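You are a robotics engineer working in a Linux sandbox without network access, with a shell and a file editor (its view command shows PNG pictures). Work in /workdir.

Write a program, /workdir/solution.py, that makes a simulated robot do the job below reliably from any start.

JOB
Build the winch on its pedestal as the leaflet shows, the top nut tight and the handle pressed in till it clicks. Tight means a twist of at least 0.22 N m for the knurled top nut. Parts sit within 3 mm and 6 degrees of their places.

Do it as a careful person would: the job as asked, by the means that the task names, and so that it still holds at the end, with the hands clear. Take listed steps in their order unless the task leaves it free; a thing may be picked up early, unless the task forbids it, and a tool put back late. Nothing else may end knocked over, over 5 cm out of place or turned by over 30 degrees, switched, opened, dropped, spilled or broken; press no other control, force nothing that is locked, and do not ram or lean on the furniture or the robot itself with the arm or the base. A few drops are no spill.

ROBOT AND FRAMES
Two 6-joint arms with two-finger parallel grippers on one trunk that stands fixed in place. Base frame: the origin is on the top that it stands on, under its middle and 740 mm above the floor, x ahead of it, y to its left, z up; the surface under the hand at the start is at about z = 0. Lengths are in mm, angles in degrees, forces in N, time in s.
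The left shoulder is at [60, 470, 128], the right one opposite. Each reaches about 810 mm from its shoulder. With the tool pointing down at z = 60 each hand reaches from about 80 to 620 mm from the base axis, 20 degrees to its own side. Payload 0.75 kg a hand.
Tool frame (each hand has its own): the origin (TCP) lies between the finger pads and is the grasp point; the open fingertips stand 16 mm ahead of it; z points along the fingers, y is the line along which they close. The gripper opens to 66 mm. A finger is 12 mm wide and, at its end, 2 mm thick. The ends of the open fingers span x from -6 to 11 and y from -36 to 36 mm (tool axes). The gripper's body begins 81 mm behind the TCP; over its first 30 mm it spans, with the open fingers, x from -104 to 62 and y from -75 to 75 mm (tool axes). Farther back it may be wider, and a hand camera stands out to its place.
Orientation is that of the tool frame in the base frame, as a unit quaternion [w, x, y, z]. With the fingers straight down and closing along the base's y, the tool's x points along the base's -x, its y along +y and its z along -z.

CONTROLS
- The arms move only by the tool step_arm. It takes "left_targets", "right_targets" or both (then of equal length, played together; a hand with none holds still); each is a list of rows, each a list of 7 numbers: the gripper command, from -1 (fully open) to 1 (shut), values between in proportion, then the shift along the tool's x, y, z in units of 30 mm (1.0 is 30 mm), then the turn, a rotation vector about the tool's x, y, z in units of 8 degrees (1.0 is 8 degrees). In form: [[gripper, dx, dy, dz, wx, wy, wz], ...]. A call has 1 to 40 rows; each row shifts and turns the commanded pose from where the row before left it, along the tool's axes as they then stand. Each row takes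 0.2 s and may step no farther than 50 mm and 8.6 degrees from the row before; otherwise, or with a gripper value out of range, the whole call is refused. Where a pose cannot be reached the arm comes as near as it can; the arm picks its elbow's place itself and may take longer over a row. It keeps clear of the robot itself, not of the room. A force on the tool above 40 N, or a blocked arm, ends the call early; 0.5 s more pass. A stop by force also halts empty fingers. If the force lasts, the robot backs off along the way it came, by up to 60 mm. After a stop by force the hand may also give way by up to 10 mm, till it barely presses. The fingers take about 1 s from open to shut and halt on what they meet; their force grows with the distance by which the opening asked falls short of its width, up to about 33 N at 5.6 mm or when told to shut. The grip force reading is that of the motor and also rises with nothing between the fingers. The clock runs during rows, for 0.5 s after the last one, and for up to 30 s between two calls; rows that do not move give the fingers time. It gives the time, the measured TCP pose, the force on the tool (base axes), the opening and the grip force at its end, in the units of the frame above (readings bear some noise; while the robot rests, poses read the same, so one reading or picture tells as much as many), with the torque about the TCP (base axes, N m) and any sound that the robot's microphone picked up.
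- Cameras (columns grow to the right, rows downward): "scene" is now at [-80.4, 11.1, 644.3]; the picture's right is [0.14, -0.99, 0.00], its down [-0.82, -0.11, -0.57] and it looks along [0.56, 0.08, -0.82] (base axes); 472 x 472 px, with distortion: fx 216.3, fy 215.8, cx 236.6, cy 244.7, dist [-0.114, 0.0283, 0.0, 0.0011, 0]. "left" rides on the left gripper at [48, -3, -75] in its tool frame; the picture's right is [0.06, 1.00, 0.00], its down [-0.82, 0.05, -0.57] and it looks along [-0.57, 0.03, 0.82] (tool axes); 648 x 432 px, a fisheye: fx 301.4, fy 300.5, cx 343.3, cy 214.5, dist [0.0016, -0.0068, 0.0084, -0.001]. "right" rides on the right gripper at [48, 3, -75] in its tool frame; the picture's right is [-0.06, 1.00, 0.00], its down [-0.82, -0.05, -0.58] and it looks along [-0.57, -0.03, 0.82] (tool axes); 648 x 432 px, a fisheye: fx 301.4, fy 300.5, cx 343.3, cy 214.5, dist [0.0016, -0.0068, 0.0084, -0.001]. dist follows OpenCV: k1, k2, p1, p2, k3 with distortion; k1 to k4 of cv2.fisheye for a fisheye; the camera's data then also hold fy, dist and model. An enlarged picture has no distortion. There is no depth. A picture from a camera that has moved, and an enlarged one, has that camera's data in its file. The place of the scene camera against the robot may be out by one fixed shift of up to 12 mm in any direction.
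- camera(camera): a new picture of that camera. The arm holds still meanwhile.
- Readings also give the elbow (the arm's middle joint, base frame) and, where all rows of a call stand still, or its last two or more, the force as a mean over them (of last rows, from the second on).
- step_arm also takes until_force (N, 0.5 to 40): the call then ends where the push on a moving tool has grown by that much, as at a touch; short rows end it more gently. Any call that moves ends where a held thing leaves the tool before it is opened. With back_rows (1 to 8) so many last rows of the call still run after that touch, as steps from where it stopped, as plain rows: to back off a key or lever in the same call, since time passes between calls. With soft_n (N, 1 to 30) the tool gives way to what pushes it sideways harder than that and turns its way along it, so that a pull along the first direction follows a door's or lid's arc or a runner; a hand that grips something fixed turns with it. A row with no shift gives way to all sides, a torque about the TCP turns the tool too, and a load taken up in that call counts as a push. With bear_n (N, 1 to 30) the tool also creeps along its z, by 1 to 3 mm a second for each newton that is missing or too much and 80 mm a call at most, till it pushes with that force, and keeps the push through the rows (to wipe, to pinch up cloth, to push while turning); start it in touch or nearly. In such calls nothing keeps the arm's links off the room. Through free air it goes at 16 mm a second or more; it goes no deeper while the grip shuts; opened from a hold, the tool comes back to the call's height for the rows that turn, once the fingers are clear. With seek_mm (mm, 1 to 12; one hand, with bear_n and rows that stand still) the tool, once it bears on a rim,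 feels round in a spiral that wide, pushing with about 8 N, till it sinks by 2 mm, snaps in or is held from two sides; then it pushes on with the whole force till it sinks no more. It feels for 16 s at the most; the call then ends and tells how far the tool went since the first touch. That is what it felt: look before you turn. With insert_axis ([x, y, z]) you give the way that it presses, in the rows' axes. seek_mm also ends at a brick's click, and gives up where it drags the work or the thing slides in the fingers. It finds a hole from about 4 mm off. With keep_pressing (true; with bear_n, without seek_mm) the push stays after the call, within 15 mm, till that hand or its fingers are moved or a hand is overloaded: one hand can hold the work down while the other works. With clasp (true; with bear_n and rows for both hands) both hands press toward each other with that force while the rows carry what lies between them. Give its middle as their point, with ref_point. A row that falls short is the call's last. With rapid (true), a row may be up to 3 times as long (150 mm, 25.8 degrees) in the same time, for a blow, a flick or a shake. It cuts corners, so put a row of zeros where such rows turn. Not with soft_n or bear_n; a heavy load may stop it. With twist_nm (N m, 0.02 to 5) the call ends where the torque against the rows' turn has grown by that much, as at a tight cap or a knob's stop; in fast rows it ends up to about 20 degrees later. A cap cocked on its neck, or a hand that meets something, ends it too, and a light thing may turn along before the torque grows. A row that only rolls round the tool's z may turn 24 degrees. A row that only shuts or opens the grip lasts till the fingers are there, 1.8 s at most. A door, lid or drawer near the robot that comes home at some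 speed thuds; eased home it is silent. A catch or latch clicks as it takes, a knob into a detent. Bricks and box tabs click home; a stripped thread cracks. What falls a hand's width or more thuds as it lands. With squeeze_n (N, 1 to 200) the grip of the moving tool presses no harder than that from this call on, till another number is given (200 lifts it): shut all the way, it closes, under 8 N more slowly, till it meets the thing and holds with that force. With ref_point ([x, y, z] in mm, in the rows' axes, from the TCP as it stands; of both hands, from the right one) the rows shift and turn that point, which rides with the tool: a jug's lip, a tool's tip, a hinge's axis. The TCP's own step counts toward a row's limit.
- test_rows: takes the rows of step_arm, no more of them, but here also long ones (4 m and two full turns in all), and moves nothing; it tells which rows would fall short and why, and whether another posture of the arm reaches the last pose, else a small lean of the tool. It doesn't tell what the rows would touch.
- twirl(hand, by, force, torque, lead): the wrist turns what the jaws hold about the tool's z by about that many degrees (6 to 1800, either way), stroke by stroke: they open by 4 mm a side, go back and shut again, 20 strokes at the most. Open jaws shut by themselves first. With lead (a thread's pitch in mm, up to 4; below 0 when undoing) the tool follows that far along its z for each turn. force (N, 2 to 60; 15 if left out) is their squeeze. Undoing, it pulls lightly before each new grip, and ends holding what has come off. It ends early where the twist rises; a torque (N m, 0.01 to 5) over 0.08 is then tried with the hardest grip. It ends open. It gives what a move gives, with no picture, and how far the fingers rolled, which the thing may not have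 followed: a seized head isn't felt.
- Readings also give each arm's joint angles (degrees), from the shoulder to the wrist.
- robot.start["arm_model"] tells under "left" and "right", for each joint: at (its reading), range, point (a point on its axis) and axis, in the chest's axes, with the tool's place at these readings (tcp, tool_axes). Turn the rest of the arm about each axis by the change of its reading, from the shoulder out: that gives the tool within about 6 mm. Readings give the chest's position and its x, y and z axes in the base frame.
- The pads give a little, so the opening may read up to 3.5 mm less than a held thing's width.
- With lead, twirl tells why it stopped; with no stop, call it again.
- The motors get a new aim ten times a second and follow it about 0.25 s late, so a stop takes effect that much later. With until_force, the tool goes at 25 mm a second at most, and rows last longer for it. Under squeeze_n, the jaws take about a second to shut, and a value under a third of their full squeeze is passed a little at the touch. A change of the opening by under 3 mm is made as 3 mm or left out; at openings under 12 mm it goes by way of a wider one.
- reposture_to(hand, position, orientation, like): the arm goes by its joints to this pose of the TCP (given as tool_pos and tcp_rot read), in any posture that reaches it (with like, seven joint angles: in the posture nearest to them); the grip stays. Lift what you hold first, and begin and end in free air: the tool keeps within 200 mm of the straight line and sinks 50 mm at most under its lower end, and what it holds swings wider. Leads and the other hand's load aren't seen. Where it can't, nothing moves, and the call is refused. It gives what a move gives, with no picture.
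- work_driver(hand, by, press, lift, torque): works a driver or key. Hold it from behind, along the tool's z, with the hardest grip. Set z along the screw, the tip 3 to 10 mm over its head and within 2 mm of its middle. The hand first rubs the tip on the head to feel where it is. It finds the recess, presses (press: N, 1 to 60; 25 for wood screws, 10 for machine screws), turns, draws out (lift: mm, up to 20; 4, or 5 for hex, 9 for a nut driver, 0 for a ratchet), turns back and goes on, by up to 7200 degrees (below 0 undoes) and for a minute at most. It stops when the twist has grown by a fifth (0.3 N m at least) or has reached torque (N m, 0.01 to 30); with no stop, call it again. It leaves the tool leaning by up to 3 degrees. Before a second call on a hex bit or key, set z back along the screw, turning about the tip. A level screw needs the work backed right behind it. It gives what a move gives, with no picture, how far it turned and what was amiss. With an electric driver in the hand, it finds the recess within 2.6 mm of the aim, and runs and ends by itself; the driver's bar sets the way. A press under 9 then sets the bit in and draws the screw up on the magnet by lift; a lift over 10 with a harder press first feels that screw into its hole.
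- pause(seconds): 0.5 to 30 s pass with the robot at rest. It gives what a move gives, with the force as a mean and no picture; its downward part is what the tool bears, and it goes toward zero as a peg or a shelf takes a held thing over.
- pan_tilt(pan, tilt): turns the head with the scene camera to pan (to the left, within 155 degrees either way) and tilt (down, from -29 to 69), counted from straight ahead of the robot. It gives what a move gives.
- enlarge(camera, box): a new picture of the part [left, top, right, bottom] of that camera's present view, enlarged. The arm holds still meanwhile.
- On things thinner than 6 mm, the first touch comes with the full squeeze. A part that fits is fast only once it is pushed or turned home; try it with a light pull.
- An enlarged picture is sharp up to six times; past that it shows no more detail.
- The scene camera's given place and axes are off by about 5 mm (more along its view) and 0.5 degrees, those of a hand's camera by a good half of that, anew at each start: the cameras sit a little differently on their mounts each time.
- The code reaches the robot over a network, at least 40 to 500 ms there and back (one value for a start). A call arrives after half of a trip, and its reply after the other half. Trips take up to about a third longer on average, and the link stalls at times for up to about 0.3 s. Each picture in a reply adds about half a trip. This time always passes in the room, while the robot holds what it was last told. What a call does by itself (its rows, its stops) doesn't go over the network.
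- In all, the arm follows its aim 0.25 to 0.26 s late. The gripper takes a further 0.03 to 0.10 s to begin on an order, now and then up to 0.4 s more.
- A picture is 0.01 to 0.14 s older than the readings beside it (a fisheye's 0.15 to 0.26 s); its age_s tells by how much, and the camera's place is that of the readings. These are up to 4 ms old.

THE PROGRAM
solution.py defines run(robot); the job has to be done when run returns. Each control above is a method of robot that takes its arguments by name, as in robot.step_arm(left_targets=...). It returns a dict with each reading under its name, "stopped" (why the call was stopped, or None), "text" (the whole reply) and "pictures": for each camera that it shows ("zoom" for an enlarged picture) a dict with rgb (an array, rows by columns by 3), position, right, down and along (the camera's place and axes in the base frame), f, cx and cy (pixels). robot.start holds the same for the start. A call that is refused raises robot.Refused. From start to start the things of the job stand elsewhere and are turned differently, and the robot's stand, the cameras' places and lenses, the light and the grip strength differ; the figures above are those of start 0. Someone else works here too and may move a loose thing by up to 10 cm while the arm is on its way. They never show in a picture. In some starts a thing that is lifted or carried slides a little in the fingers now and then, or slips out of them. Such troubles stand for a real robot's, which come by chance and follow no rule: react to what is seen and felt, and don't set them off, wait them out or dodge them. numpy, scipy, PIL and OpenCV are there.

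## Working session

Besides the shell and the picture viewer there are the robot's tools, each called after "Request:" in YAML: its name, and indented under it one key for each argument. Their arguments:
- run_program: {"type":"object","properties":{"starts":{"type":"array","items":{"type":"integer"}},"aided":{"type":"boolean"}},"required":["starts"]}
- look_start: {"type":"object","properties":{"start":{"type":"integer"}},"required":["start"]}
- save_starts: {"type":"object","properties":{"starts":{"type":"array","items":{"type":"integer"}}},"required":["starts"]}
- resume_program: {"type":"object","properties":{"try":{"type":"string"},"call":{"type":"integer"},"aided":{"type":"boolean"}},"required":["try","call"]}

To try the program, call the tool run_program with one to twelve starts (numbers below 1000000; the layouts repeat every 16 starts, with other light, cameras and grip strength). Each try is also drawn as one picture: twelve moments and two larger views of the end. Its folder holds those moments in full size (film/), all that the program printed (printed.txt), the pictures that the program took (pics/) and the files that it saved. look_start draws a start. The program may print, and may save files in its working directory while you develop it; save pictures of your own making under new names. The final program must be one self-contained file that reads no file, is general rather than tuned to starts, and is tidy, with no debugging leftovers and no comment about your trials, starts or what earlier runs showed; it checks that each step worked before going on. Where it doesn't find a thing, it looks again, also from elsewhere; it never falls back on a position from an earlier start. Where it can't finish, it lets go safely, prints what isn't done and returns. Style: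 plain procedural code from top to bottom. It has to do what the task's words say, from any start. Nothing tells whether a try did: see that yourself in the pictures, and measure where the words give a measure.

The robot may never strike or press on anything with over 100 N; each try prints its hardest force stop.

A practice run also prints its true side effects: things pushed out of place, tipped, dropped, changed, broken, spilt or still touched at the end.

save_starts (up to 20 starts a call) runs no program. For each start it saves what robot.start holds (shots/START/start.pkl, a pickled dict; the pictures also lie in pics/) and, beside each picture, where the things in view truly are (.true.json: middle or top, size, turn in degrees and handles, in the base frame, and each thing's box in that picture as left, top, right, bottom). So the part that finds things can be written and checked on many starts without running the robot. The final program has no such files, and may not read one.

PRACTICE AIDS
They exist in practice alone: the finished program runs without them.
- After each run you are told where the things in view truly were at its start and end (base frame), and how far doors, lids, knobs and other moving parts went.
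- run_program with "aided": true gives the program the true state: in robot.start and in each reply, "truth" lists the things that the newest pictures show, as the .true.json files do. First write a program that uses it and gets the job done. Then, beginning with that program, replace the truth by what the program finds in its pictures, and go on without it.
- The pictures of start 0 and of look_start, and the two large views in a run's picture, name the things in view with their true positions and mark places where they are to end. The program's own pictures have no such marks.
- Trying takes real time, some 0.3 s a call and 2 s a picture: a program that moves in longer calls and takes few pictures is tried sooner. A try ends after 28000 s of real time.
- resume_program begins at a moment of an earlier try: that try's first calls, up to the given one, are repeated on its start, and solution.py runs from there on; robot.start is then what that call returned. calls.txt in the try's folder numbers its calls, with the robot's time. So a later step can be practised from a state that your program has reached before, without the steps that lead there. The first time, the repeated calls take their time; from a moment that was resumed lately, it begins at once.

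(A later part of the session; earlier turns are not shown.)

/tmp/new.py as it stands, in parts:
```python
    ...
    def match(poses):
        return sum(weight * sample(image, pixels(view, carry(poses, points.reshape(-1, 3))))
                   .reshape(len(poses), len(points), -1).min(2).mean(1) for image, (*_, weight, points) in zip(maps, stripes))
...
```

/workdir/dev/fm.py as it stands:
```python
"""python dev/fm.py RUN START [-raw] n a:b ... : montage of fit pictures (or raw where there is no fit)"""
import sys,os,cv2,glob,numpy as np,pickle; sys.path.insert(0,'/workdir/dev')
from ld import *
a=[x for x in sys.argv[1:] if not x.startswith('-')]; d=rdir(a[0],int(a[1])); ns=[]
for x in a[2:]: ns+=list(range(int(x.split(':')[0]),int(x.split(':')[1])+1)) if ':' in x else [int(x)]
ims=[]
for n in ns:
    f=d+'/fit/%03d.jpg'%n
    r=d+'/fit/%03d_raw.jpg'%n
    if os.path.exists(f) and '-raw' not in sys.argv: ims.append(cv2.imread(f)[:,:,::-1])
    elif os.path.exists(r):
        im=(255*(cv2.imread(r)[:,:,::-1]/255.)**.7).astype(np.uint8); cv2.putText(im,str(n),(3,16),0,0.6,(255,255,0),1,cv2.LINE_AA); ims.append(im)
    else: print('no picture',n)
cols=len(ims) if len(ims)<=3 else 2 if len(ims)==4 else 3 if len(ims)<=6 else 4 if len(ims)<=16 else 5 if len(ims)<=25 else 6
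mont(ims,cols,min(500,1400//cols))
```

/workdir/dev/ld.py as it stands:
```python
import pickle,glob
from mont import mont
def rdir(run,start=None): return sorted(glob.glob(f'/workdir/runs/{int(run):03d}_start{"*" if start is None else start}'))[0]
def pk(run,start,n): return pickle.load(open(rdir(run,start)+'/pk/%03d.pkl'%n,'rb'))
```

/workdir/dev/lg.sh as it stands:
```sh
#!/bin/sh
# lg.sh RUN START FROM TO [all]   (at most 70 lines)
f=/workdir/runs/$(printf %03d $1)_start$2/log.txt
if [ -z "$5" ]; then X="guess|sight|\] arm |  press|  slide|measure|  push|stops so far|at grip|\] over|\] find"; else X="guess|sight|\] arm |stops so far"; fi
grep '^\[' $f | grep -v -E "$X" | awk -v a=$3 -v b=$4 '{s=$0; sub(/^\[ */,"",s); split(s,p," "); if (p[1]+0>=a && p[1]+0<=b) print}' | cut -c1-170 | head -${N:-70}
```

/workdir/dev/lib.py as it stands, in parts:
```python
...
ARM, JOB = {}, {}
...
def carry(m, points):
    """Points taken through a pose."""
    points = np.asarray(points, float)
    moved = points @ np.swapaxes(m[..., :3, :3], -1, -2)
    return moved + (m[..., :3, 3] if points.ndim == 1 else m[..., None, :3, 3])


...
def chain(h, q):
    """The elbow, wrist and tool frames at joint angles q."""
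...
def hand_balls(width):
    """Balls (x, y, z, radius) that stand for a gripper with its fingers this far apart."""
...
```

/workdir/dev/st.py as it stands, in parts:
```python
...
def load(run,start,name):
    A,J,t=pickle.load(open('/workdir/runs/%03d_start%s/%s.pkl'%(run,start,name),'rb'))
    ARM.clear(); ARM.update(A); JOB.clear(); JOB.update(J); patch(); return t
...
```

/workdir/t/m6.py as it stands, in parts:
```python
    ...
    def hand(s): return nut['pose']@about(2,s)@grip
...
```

```bash
cd /workdir; python - <<'E'
exec(open('/workdir/dev/st.py').read())
lib.note=lambda *a:None
import re
for f in sorted(glob.glob('/workdir/runs/0[34]*/log.txt')):
    L=open(f).read().split('\n'); d=os.path.dirname(f); last=None
    for l in L:
        m=re.match(r"\[ *(\d+).*TEXT (left|right) hand.*robot's body",l)
        if m: last=(int(m[1]),m[2])
        m=re.search(r'STATE (trouble(\d+))',l)
        if m and last and int(m[2])-last[0]<4:
            try:
                A,J,t=pickle.load(open(d+'/'+m[1]+'.pkl','rb'))
            except Exception as e: print(e); continue
            ARM.clear(); ARM.update(A); h=last[1]
            el,wr,tool=chain(h,ARM[h]['aim']); B=hand_balls(ARM[h]['width']); C=carry(tool,B[:,:3]); dd=norm(C[:,:2]-(-45,0),axis=1)-B[:,3]
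            print(d[-12:],last,'wrist',wr[:3,3].round(),norm(wr[:2,3]-(-45,0)).round(),'tool',tool[:3,3].round(),'x',tool[:3,0],'z',tool[:3,2],'ball',dd.min().round(),B[dd.argmin()],C[dd.argmin()].round())
E
```

```text
/048_start50 (1249, 'right') wrist [ 86.  -0. 227.] 131.0 tool [191.   7.  57.] x [0.85 0.04 0.53] z [ 0.53  0.03 -0.85] ball 82.0 [   0.    0. -225.   36.] [ 73.  -1. 248.]
/048_start53 (585, 'left') wrist [ 93.  24. 225.] 140.0 tool [188.  22.  49.] x [ 0.88 -0.01  0.48] z [ 0.48 -0.01 -0.88] ball 88.0 [-104.   22. -113.    0.] [43.  2. 99.]
/048_start53 (612, 'left') wrist [ 93.  24. 215.] 140.0 tool [188.  22.  39.] x [ 0.88 -0.01  0.48] z [ 0.48 -0.01 -0.88] ball 88.0 [-104.   22. -113.    0.] [43.  2. 89.]
```

```bash
cd /workdir; for s in 49 50 51; do echo == $s; grep -E "inspect (drum|feeder|handle)|stroke (drum|feeder|handle)|STATE step1[0-3]|measure drum.*genexpr" runs/048_start$s/log.txt | cut -c1-130; done
```

```text
== 49
[1087  608 p138] STATE step10 t=1087.60
[1191  662 p144] inspect drum True [-0.56  0.06 -1.08  0.   -0.   -0.67]
[1191  662 p144] STATE step11 t=1191.20
[1230  676 p148] measure drum [-0.26  0.66 -0.11 -0.14  0.1  -0.48] 0.56 280 <genexpr>
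[1230  676 p148] measure drum [-0.25  0.65 -0.12 -0.14  0.07 -0.43] 0.57 280 <genexpr>
[1257  687 p149] STATE step12 t=1257.20
[1280  697 p150] stroke drum 20.0 20.01 None [-1.2  0.5  0.1] [0.09, -0.01, -0.02]
[1290  701 p151] inspect drum True [ 0.65 -0.74 -1.47  0.   -0.    3.59]
[1322  713 p152] stroke drum -3.61 -3.49 None [-1.2  0.5  0.2] [-0.03, -0.1, 0.06]
[1332  716 p153] inspect drum True [-0.49  0.07 -1.33  0.    0.   -3.18]
[1354  725 p154] stroke drum 3.07 2.77 None [-0.9 -0.2 -0.6] [-0.09, -0.04, 0.01]
[1364  729 p155] inspect drum True [-0.18 -0.16 -1.19  0.   -0.   -0.21]
[1438  759 p162] measure drum [-0.41 -0.35 -0.73  0.05 -0.13 -0.04] 0.82 60 <genexpr>
[1438  759 p162] measure drum [-0.36 -0.53 -0.72  0.06 -0.14 -0.44] 0.81 63 <genexpr>
[1458  767 p163] STATE step13 t=1458.50
[1486  779 p164] stroke drum -18.82 -18.48 None [0.9 0.1 0.2] [-0.12, 0.0, 0.04]
[1495  784 p165] inspect drum True [ 1.14 -0.24 -0.29  0.    0.    4.97]
[1521  795 p166] stroke drum -5.3 -5.14 None [-1.   2.1  0.5] [0.09, 0.06, 0.01]
[1531  800 p167] inspect drum True [ 0.88 -0.02 -1.17  0.   -0.    0.07]
[1783  931 p187] inspect feeder True [ 0.58 -0.45  0.75 -0.    0.    0.61]
[2364 1189 p216] inspect handle True [ 1.21 -0.33  0.98  0.29  0.03 -0.45]
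[2398 1200 p217] stroke handle -59.55 -59.73 None [-0.7 -1.2 -0.3] [-0.21, -0.2, -0.13]
[2408 1203 p218] inspect handle True [-0.24 -1.25  1.15  0.28 -0.03  0.06]
== 50
[ 889  545 p130] STATE step10 t=889.20
[ 997  600 p136] inspect drum True [ 0.72  0.33 -1.23 -0.    0.    0.45]
[ 997  600 p136] STATE step11 t=997.60
[1036  614 p140] measure drum [ 1.09  0.72 -0.78 -0.04 -0.14  0.46] 0.95 64 <genexpr>
[1036  615 p140] measure drum [ 1.1   0.63 -0.77 -0.04 -0.13  0.66] 0.92 66 <genexpr>
[1054  625 p142] measure drum [ 1.61  1.25 -0.3  -0.05 -0.11 -0.65] 0.9 60 <genexpr>
[1054  626 p142] measure drum [-0.78 -0.12 -0.24  0.02  0.02  0.47] 0.25 69 <genexpr>
[1074  637 p144] measure drum [ 1.25  0.44 -0.43 -0.03 -0.19  0.64] 0.95 62 <genexpr>
[1074  637 p144] measure drum [-0.06 -0.04 -0.31  0.    0.02  0.5 ] 0.13 68 <genexpr>
[1113  656 p145] STATE step12 t=1113.10
[1137  666 p146] stroke drum -20.0 -19.68 None [ 0.   0.7 -1. ] [-0.05, 0.01, 0.01]
[1147  669 p147] inspect drum True [ 0.4   0.07 -1.3  -0.    0.   -6.67]
[1170  678 p148] stroke drum 6.35 5.99 None [-1.6  0.4  0.5] [-0.04, -0.02, -0.04]
[1180  682 p149] inspect drum True [ 0.19  1.05 -1.2   0.   -0.    1.08]
[1302  722 p158] measure drum [-0.04  1.09 -0.73 -0.03  0.06  0.2 ] 0.57 275 <genexpr>
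[1302  723 p158] measure drum [-0.97  0.15 -0.89 -0.12  0.01 -2.57] 0.55 276 <genexpr>
[1316  728 p159] STATE step13 t=1316.00
[1346  739 p160] stroke drum 18.83 18.42 None [-0.2 -2.2  0.9] [-0.08, -0.03, -0.02]
[1356  744 p161] inspect drum True [-0.38  1.32 -1.1   0.   -0.    0.72]
[1611  883 p181] inspect feeder True [-0.5  -0.32  0.24  0.    0.   -2.07]
[1634  894 p182] stroke feeder 2.07 1.9 None [ 0.  -0.3  1.1] [-0.06, 0.05, -0.08]
[1637  896 p183] inspect feeder True [-0.01  1.53  0.28  0.    0.   -0.15]
[2180 1139 p212] inspect handle True [-1.37  1.51 -1.44 -0.77  0.    1.05]
[2213 1151 p213] stroke handle 70.0 69.35 None [-0.8  0.2  0.7] [0.24, -0.44, -0.04]
[2223 1155 p214] inspect handle True [-1.06  0.26 -0.73 -0.12 -0.23 -0.03]
[2245 1163 p215] stroke handle 64.63 64.44 None [ 0.4  0.1 -0.5] [-0.08, 0.11, -0.14]
[2252 1166 p216] inspect handle True [ 0.52  0.22 -0.2   0.4  -0.43 -0.93]
== 51
[ 841  502 p147] STATE step10 t=841.10
[ 937  547 p153] inspect drum True [-0.1  -0.2  -1.25 -0.    0.    2.98]
[ 937  547 p153] STATE step11 t=937.20
[ 965  558 p157] measure drum [-0.07 -1.09 -0.68 -0.02 -0.12  0.38] 0.83 63 <genexpr>
[ 965  558 p157] measure drum [-0.33  0.47 -0.41  0.   -0.09 -0.54] 0.48 67 <genexpr>
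[ 989  567 p158] STATE step12 t=989.30
[1014  580 p159] stroke drum 50.0 50.0 None [-0.4 -0.9 -0.3] [0.02, 0.0, 0.02]
[1024  583 p160] inspect drum True [ 1.19  0.28 -1.37 -0.   -0.   -3.27]
[1046  592 p161] stroke drum 3.27 3.54 None [-0.3 -0.4  0.2] [-0.1, -0.05, 0.02]
[1055  595 p162] inspect drum True [ 0.14  0.82 -1.52 -0.    0.    4.01]
[1070  602 p163] stroke drum -4.28 -3.96 None [ 0.7 -0.5  0.6] [-0.03, -0.04, -0.01]
[1079  606 p164] inspect drum True [-0.44  1.23 -1.62 -0.    0.   -3.08]
[1095  613 p165] stroke drum 2.75 2.78 None [ 0.3 -0.6 -0.1] [0.05, 0.02, 0.04]
[1104  616 p166] inspect drum True [ 0.25  0.9  -1.53 -0.    0.   -2.97]
[1121  623 p167] stroke drum 2.95 2.87 None [-0.9 -0.2 -0.5] [0.01, -0.01, -0.01]
[1131  627 p168] inspect drum True [ 0.6   0.35 -1.42  0.    0.    0.14]
[1215  660 p175] measure drum [ 0.53  0.5  -0.29  0.07 -0.04 -0.06] 0.62 71 <genexpr>
[1215  660 p175] measure drum [ 0.54  0.47 -0.16  0.07 -0.04 -0.06] 0.63 65 <genexpr>
[1232  670 p177] measure drum [ 0.85  0.86 -1.15 -0.13  0.05  0.39] 0.92 64 <genexpr>
[1232  670 p177] measure drum [ 0.35  0.51  0.6   0.07 -0.08 -0.01] 0.36 58 <genexpr>
[1244  676 p178] STATE step13 t=1244.90
[1270  689 p179] stroke drum -50.0 -50.23 None [-0.6  0.7  1.4] [-0.01, 0.02, -0.06]
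[1280  692 p180] inspect drum True [-0.26 -0.73 -1.5  -0.    0.    6.27]
[1302  702 p181] stroke drum -9.07 -8.86 None [ 0.4 -1.  -0.5] [0.05, -0.04, 0.01]
[1312  705 p182] inspect drum True [ 0.01 -0.21 -1.69 -0.    0.   -0.51]
[1623  866 p218] inspect feeder True [-0.15 -0.32  0.26  0.   -0.   -0.59]
[2171 1126 p247] inspect handle True [-0.27  0.01 -0.66 -0.85 -0.18  0.13]
[2198 1138 p248] stroke handle 60.0 60.22 None [-1.2 -2.1  0.4] [0.05, 0.12, -0.06]
[2207 1141 p249] inspect handle True [-1.28 -0.41 -0.25 -0.3  -0.25 -0.72]
[2229 1150 p250] stroke handle 40.0 39.87 None [0.5 0.4 0.2] [0.1, 0.08, -0.05]
[2238 1154 p251] inspect handle True [-0.06 -0.58 -0.65  0.3   0.24 -1.04]
[2260 1162 p252] stroke handle 21.54 21.78 None [-0.1  1.   0.1] [0.04, 0.0, -0.09]
[2273 1167 p253] inspect handle True [-0.11  0.23 -0.24  0.21  0.51 -1.29]
```

```bash
cd /workdir; python dev/fm.py 48 49 150 152 154 164 166 168 169 170 >/dev/null; ls runs/048_start49/pk; ls runs/048_start49/pics | grep -c true; python - <<'E'
import pickle,glob
for f in sorted(glob.glob('/workdir/runs/048_start49/pk/*.pkl')):
    p=pickle.load(open(f,'rb')); print(f[-8:],[(t['name'],t['yaw']) for t in p.get('truth',[]) if t['name']=='drum'])
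E
```

```text
078.pkl
079.pkl
209.pkl
210.pkl
0
/078.pkl [('drum', -14.0)]
/079.pkl [('drum', -14.0)]
/209.pkl [('drum', -95.0)]
/210.pkl [('drum', -95.0)]
```

View /workdir/v/a.png

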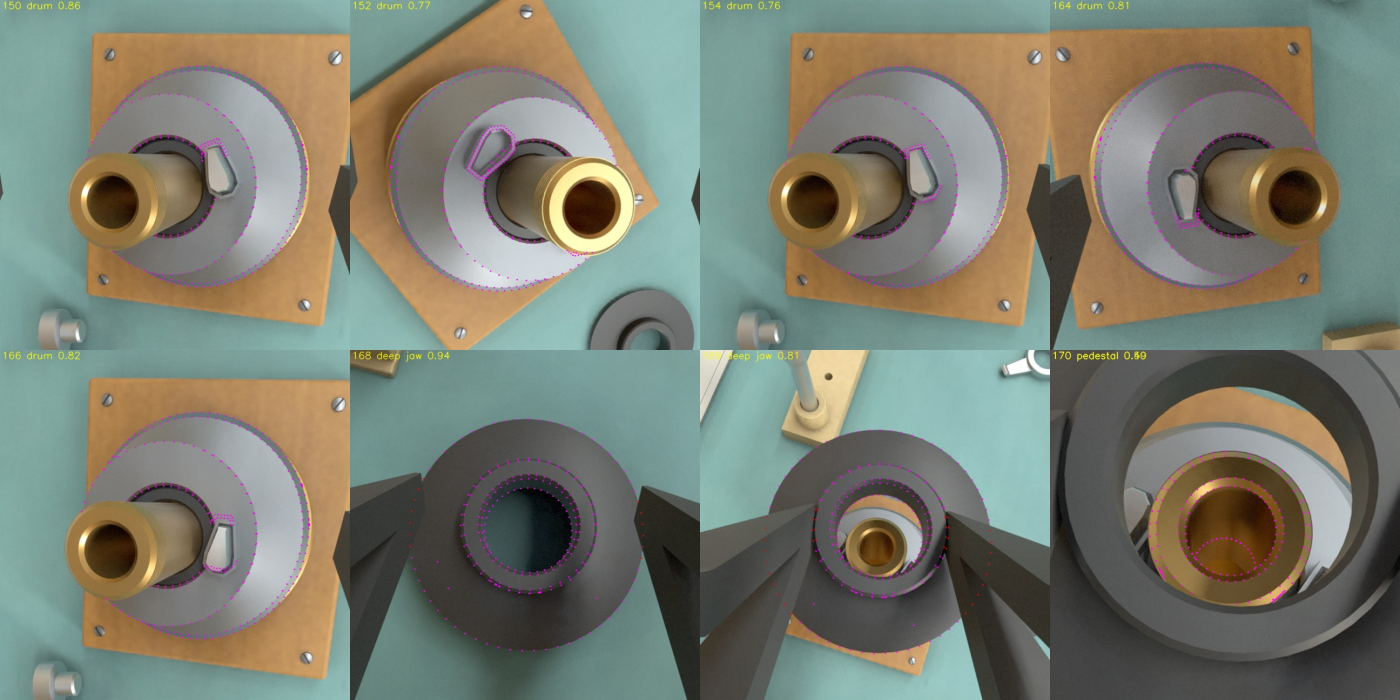

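```bash
cd /workdir; dev/lg.sh 48 54 1020 1030 all | cut -c1-150; N=200 dev/lg.sh 48 52 1780 2200 all | grep -v "  press" | cut -c1-140 | head -70; python dev/fm.py 48 54 133 134 >/dev/null
```

```text
[1020  599 p134] measure drum [-0.7   0.33 -0.44  0.    0.    0.64] 0.66 488 refined
[1020  599 p134] closely drum 0.66 [-0.7   0.33 -0.44  0.    0.    0.64]
[1027  601 p135] measure drum [0.16 0.1  0.32 0.   0.   0.77] 0.39 318 refined
[1027  601 p135] TROUBLE the drum is not under the hand 
[1027  601 p135] STATE trouble1027 t=1027.00
[1786  952 p195] over 2 [-0.06 -0.27  0.25  0.37 -0.27 -0.35]
[1801  962 p195] over 3 [-0.04  0.41  0.33  0.06  0.23  0.15]
[1815  971 p195] over 2 [ 0.17 -0.02  0.26 -0.08  0.09 -0.14]
[1832  981 p195] over 3 [-0.29 -0.3  -1.29 -0.03  0.1   0.12]
[1862  996 p195] over 12 [ 0.19  1.18  0.11  0.18 -0.12  0.19]
[1874 1007 p196] measure ring [-0.14  1.44  0.5   0.32  0.15 -0.  ] 0.16 164 check_hold
[1874 1008 p197] measure pedestal [ 2.01 -0.53  1.64  0.09  0.05  0.  ] 0.61 278 <genexpr>
[1874 1008 p197] measure pedestal [-0.02 -0.19  1.    0.04 -0.03 -0.  ] 0.19 273 <genexpr>
[1877 1010 p197]   slide [ 0.08  0.62  1.81 -0.03 -0.13 -0.21] [0.2, 0.1, -0.3]
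[1880 1010 p197]   slide [-1.04  1.73 -1.5   0.3   0.34  0.02] [-0.5, 1.6, -0.8]
[1881 1011 p197]   slide [ 0.4  -0.24 -1.16 -0.16 -0.01  0.4 ] [0.8, 0.8, -0.2]
[1903 1020 p197] over 12 [-0.56 -1.22  0.73  0.59 -0.49  0.44]
[1916 1029 p197] over 1 [-0.06 -0.07  0.15  0.43 -0.13 -0.21]
[1933 1040 p197] over 4 [-0.15  0.06 -0.29 -0.19  0.82  0.06]
[1956 1053 p197] over 7 [-0.08  0.31  1.09 -0.15 -0.12  0.07]
[1969 1065 p197] over 1 [-0.26 -0.23 -0.88  0.08  0.    0.16]
[1982 1075 p197] over 1 [ 0.32 -0.24  0.11  0.15  0.11 -0.07]
[1999 1086 p197] over 4 [ 0.06 -0.46  0.94 -0.07  0.35 -0.16]
[2014 1095 p197] over 2 [-0.06  0.14  0.1   0.12  0.11  0.03]
[2026 1104 p197] over 1 [-0.25 -0.21  0.28  0.18  0.11  0.18]
[2048 1116 p197] over 7 [-0.34 -0.36 -0.05  0.52 -0.24  0.3 ]
[2060 1124 p197] TROUBLE the ring does not go in 
[2060 1124 p197] STATE trouble2060 t=2060.70
[2074 1133 p198] measure ring [-2.73 -3.11  0.01  1.5  -1.24  0.01] 0.47 165 check_hold
[2079 1134 p198]   slide [ 0.37 -0.49  0.73 -0.35 -0.34  0.24] [0.6, -0.3, 1.0]
[2088 1138 p198] PLAN ring [504.39 231.99   1.64] left lean 25 score 28.8 {'seat_spin': 0.0, 'release': 2.0} 
[2094 1140 p199] measure ring [-0.13 -0.66 -0.13 -0.    0.    0.  ] 0.8 181 refined
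[2094 1140 p199] closely ring 0.8 [-0.13 -0.66 -0.13 -0.    0.    0.  ]
[2096 1142 p200] measure ring [-0.27 -0.08 -0.02  0.    0.   -0.  ] 0.88 181 refined
[2109 1146 p200] at grip 3 [-0.46  0.41 -0.68  0.03  0.01  0.06]
[2111 1146 p200] gripped ring 53.6 33.0 [-0.78  0.5  -0.69  0.14  0.05  0.03]
[2126 1154 p201] measure ring [-0.12 -0.04  0.03 -0.34  0.3   0.  ] 0.82 165 check_hold
[2126 1155 p202] measure pedestal [ 1.56  0.25  1.23 -0.05  0.09 -0.  ] 0.63 200 <genexpr>
[2126 1155 p202] measure pedestal [-0.07 -0.07  0.68  0.02 -0.03 -0.  ] 0.28 200 <genexpr>
[2131 1157 p202]   slide [-0.87 -0.45  1.49 -0.35 -0.15 -0.1 ] [0.3, -0.1, 0.3]
[2133 1157 p202]   slide [-1.07  0.51 -1.39  0.16  0.07 -0.11] [-0.5, -0.8, 0.2]
[2135 1158 p202]   slide [-0.11 -0.71 -1.39  0.1  -0.04 -0.3 ] [0.4, -0.5, -0.9]
[2138 1159 p202] over 1 [ 0.37 -0.   -1.25  0.41 -0.04 -0.08]
[2143 1162 p202] in at attempt 0
[2150 1166 p203] measure ring [ 1.5   0.94  1.8   0.    0.   -0.  ] 0.72 149 refined
[2150 1166 p203] inspect ring True [ 1.5   0.94  1.8   0.    0.   -0.  ]
[2150 1166 p203] STATE step15 t=2150.40
[2150 1166 p203] PLAN flat jaw [217.03 525.64   0.03] left lean 40 score 33.8 {'seat_spin': 0.0, 'release': 1.0} 
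[2160 1170 p204] measure flat jaw [-0.37 -0.3   2.69  0.    0.   -0.  ] 0.9 242 refined
[2160 1170 p204] closely flat jaw 0.9 [-0.37 -0.3   2.69  0.    0.   -0.  ]
[2164 1171 p205] measure flat jaw [ 0.19  0.04 -0.05  0.    0.   -0.  ] 0.94 226 refined
[2174 1174 p205] at grip 4 [-0.2   0.35 -0.18 -0.01  0.13  0.12]
[2176 1174 p205] gripped flat jaw 42.9 32.5 [-0.29  0.28 -0.19 -0.1   0.08  0.16]
[2191 1181 p206] measure flat jaw [ 0.24 -0.07 -0.6   0.03 -0.11  0.  ] 0.9 202 check_hold
[2191 1183 p207] measure pedestal [ 2.16  0.24  1.6   0.02 -0.01 -0.  ] 0.67 183 <genexpr>
[2191 1183 p207] measure pedestal [ 0.21 -0.1  -0.17 -0.04 -0.09  0.  ] 0.13 150 <genexpr>
[2200 1186 p207] over 4 [-0.18 -0.03 -0.31  0.4   0.05 -0.7 ]
```

View /workdir/v/a.png

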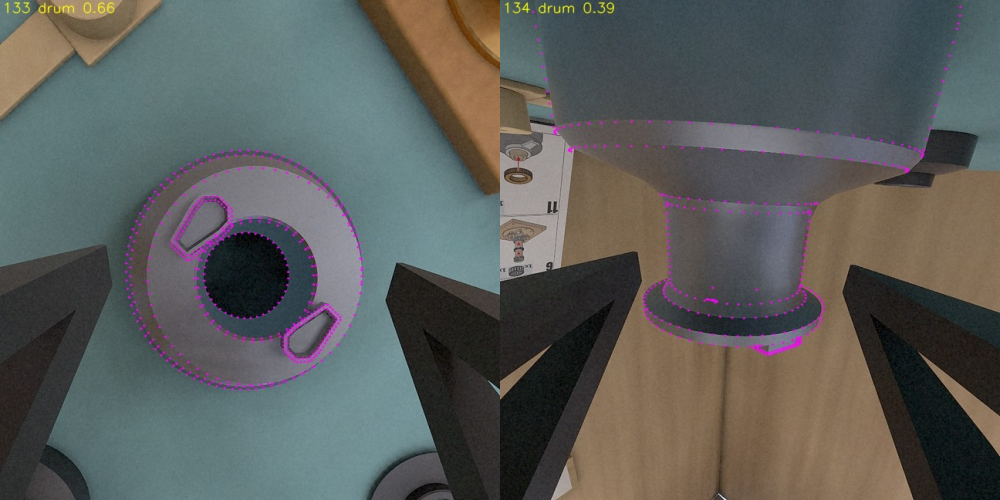

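```bash
cd /workdir; N=200 dev/lg.sh 48 52 1690 1786 all | grep -v "  press" | cut -c1-140 | head -40; python dev/fm.py 48 52 189 191 193 195 196 197 >/dev/null; grep -h "check_hold" runs/048_*/log.txt | awk '{s=$(NF-2); if (s<0.45) print}' | cut -c1-120
```

```text
[1702  894 p190] measure ring [-2.93  0.64 -0.02  0.43  0.03 -0.  ] 0.14 165 check_hold
[1702  896 p191] measure pedestal [ 2.06  0.58  1.63  0.03  0.14 -0.  ] 0.58 279 <genexpr>
[1702  896 p191] measure pedestal [-0.05 -0.1   0.82  0.07 -0.05 -0.  ] 0.25 268 <genexpr>
[1707  898 p191]   slide [ 0.03 -0.26  0.43 -0.18 -0.13 -0.11] [0.3, -0.3, 1.1]
[1709  899 p191]   slide [-1.25  0.25 -2.19  0.05  0.24  0.09] [-0.3, 0.8, -0.3]
[1714  902 p191] over 1 [-0.07  0.3   0.53  0.18 -0.01  0.18]
[1726  914 p192] measure ring [-2.85  1.93 -0.04 -0.23 -0.03  0.  ] 0.15 165 check_hold
[1726  916 p193] measure pedestal [ 0.28 -0.65  0.74  0.1  -0.31  0.  ] 0.44 274 <genexpr>
[1726  916 p193] measure pedestal [ 0.29 -0.2  -1.35 -0.33 -0.21  0.  ] 0.38 276 <genexpr>
[1731  917 p193]   slide [ 0.3   0.9   1.39  0.09 -0.26  0.2 ] [1.1, -0.3, 0.6]
[1734  918 p193]   slide [-0.71  0.22 -0.3  -0.04 -0.    0.03] [0.7, 0.0, -0.8]
[1736  919 p193]   slide [-0.73  0.64 -1.6   0.04  0.    0.23] [-2.3, 0.9, 0.1]
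[1744  922 p193] over 4 [-0.31  0.07 -0.35  0.49 -0.09  0.05]
[1755  934 p194] measure ring [-2.9   0.66 -0.37  0.15  0.42  0.  ] 0.16 166 check_hold
[1755  935 p195] measure pedestal [ 1.99  0.56  1.56  0.12  0.14 -0.  ] 0.61 279 <genexpr>
[1755  936 p195] measure pedestal [ 0.02 -0.05  0.33  0.07  0.    0.  ] 0.25 249 <genexpr>
[1760  937 p195]   slide [ 0.61 -1.08  1.   -0.14 -0.14 -0.24] [-0.5, -0.4, 0.2]
[1763  938 p195]   slide [-1.03  1.13 -1.28  0.05  0.09  0.07] [-1.1, 0.7, -1.6]
[1764  939 p195]   slide [ 0.48 -1.62 -0.71 -0.19 -0.13 -0.21] [1.3, -0.6, -0.2]
[1771  941 p195] over 2 [-0.2   0.15 -0.3   0.49  0.34 -0.07]
[1786  952 p195] over 2 [-0.06 -0.27  0.25  0.37 -0.27 -0.35]
[ 894  544 p136] measure washer [-0.35 -0.17  0.18 -0.09  0.07  0.  ] 0.31 163 check_hold
[1702  894 p190] measure ring [-2.93  0.64 -0.02  0.43  0.03 -0.  ] 0.14 165 check_hold
[1726  914 p192] measure ring [-2.85  1.93 -0.04 -0.23 -0.03  0.  ] 0.15 165 check_hold
[1755  934 p194] measure ring [-2.9   0.66 -0.37  0.15  0.42  0.  ] 0.16 166 check_hold
[1874 1007 p196] measure ring [-0.14  1.44  0.5   0.32  0.15 -0.  ] 0.16 164 check_hold
[2848 1469 p256] measure handle [-0.97 -0.   -4.8   2.37 -0.28  0.7 ] 0.23 247 check_hold
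[1075  643 p160] measure pawl [-1.55  0.55  1.66  0.15 -0.05 -0.39] 0.42 40 check_hold
[2061 1191 p264] measure pawl [ 0.84  2.52 -0.11  0.51 -0.83 -0.09] 0.37 70 check_hold
[2264 1310 p290] measure handle [ 1.24 -2.43  2.24  0.49 -2.05 -1.67] 0.28 229 check_hold
[2686 1565 p338] measure pawl [ 0.14  0.28 -0.68  0.49  0.2   0.99] 0.3 57 check_hold
[1102  655 p152] measure drum [ -6.77  -0.51  -1.14   3.08 -11.52  -0.31] 0.12 242 check_hold
```

View /workdir/v/a.png

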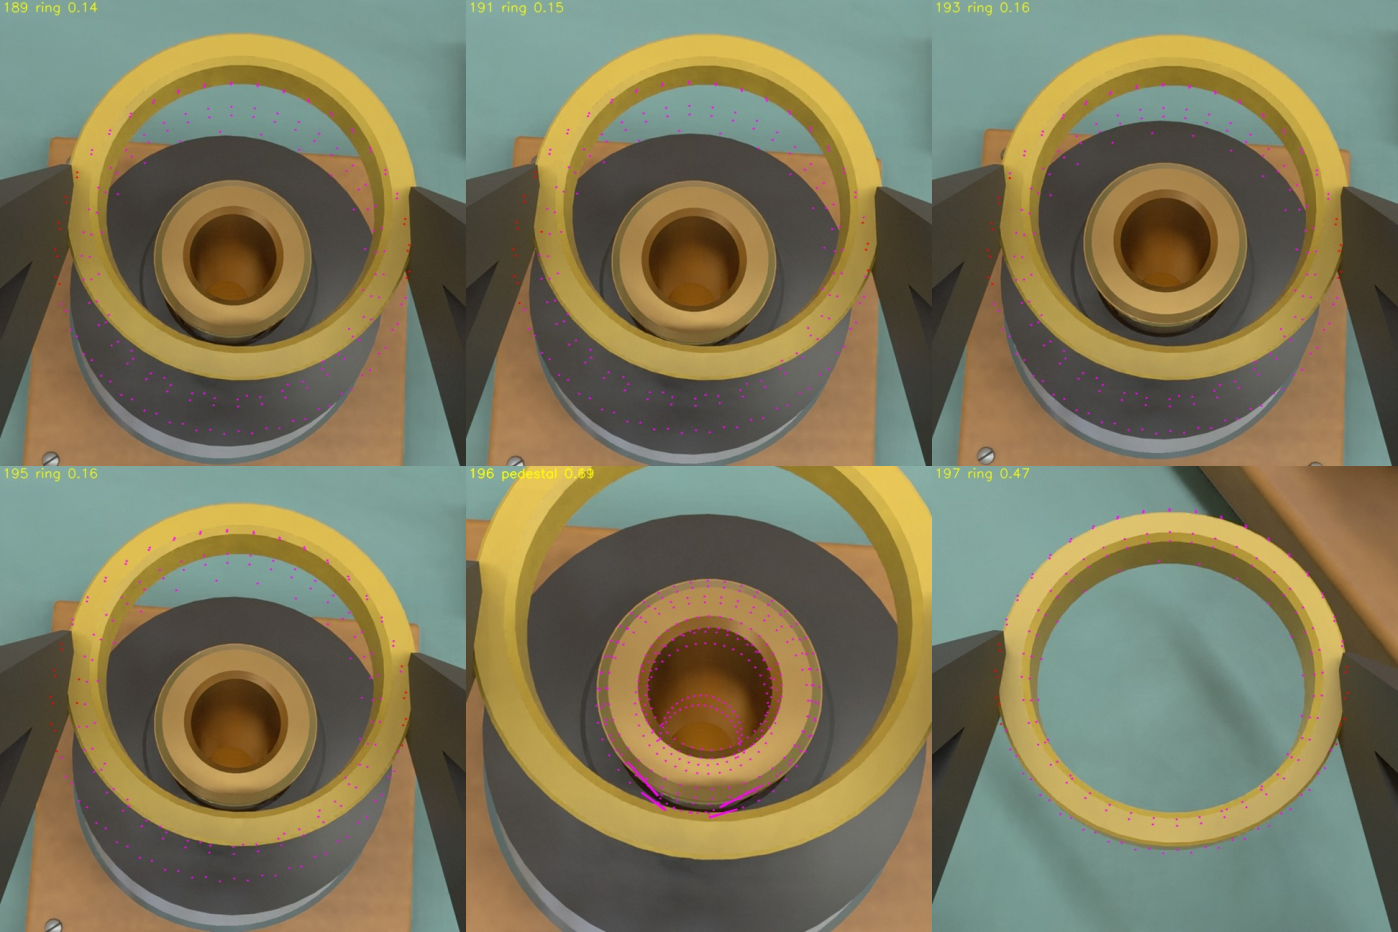

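```bash
cd /workdir; python - <<'E'
import glob,re,numpy as np
n=0
for f in sorted(glob.glob('runs/04[02578]_*/log.txt')):
    for l in open(f):
        m=re.search(r'p(\d+)\] measure (.*?) \[(.*)\] ([\d.]+) (\d+) check_hold',l)
        if m:
            n+=1; g=np.array(m[3].split(),float); s=float(m[4])
            if (s<0.42 or np.linalg.norm(g[:3])>3.5) : print(f[5:16],l[:6],'p',m[1],m[2],g.round(1),s)
print(n)
E
```

```text
045_start32 [1802  p 236 pawl [ 1.  -2.8 -0.2  0.7 -0.2 -0.1] 0.41
045_start34 [2506  p 282 spindle [  1.1  -3.3   4.1 -34.7 -10.4   1.3] 0.54
045_start36 [1202  p 265 washer [-0.2  0.1 -1.2 -0.2  0.2  0. ] 0.32
045_start36 [1748  p 346 drum [ -5.5  -0.2  -0.8   0.4 -11.3  -0.4] 0.66
045_start42 [1250  p 241 drum [-1.1  4.4 -1.  -8.1 -2.1  0.1] 0.66
045_start42 [2994  p 422 handle [-3.2 -2.3 -7.6 -0.6 12.3 -0.8] 0.36
045_start44 [1667  p 269 drum [-5.4 -1.2 -0.8  3.1 -9.2 -0.1] 0.09
045_start44 [2945  p 388 handle [ 1.7 -0.1 -8.4 10.1 -9.7 -0.1] 0.43
045_start47 [1018  p 169 pawl [-0.1 -0.9 -1.2  0.4  0.3 -0.2] 0.41
047_start38 [1328  p 255 handle [-0.8  5.1 -5.8 12.4 -0.1 -2.9] 0.38
047_start40 [6199  p 2039 handle [ 2.3  1.   7.9 -8.1  9.8  0.1] 0.17
047_start43 [1520  p 250 handle [-3.  -4.   5.5 -7.8 -0.3 -3.9] 0.22
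047_start43 [2185  p 358 feeder [-1.  -0.5 -1.3  1.5 -0.3 -0.2] 0.36
048_start48 [2429  p 233 handle [-3.1 -2.3 -1.   0.1  0.2 -0.8] 0.7
048_start52 [ 894  p 136 washer [-0.4 -0.2  0.2 -0.1  0.1  0. ] 0.31
048_start52 [1702  p 190 ring [-2.9  0.6 -0.   0.4  0.  -0. ] 0.14
048_start52 [1726  p 192 ring [-2.8  1.9 -0.  -0.2 -0.   0. ] 0.15
048_start52 [1755  p 194 ring [-2.9  0.7 -0.4  0.2  0.4  0. ] 0.16
048_start52 [1874  p 196 ring [-0.1  1.4  0.5  0.3  0.2 -0. ] 0.16
048_start52 [2074  p 198 ring [-2.7 -3.1  0.   1.5 -1.2  0. ] 0.47
048_start52 [2848  p 256 handle [-1.  -0.  -4.8  2.4 -0.3  0.7] 0.23
048_start53 [2061  p 264 pawl [ 0.8  2.5 -0.1  0.5 -0.8 -0.1] 0.37
048_start53 [2264  p 290 handle [ 1.2 -2.4  2.2  0.5 -2.  -1.7] 0.28
048_start53 [2686  p 338 pawl [ 0.1  0.3 -0.7  0.5  0.2  1. ] 0.3
048_start54 [1102  p 152 drum [ -6.8  -0.5  -1.1   3.1 -11.5  -0.3] 0.12
458
```

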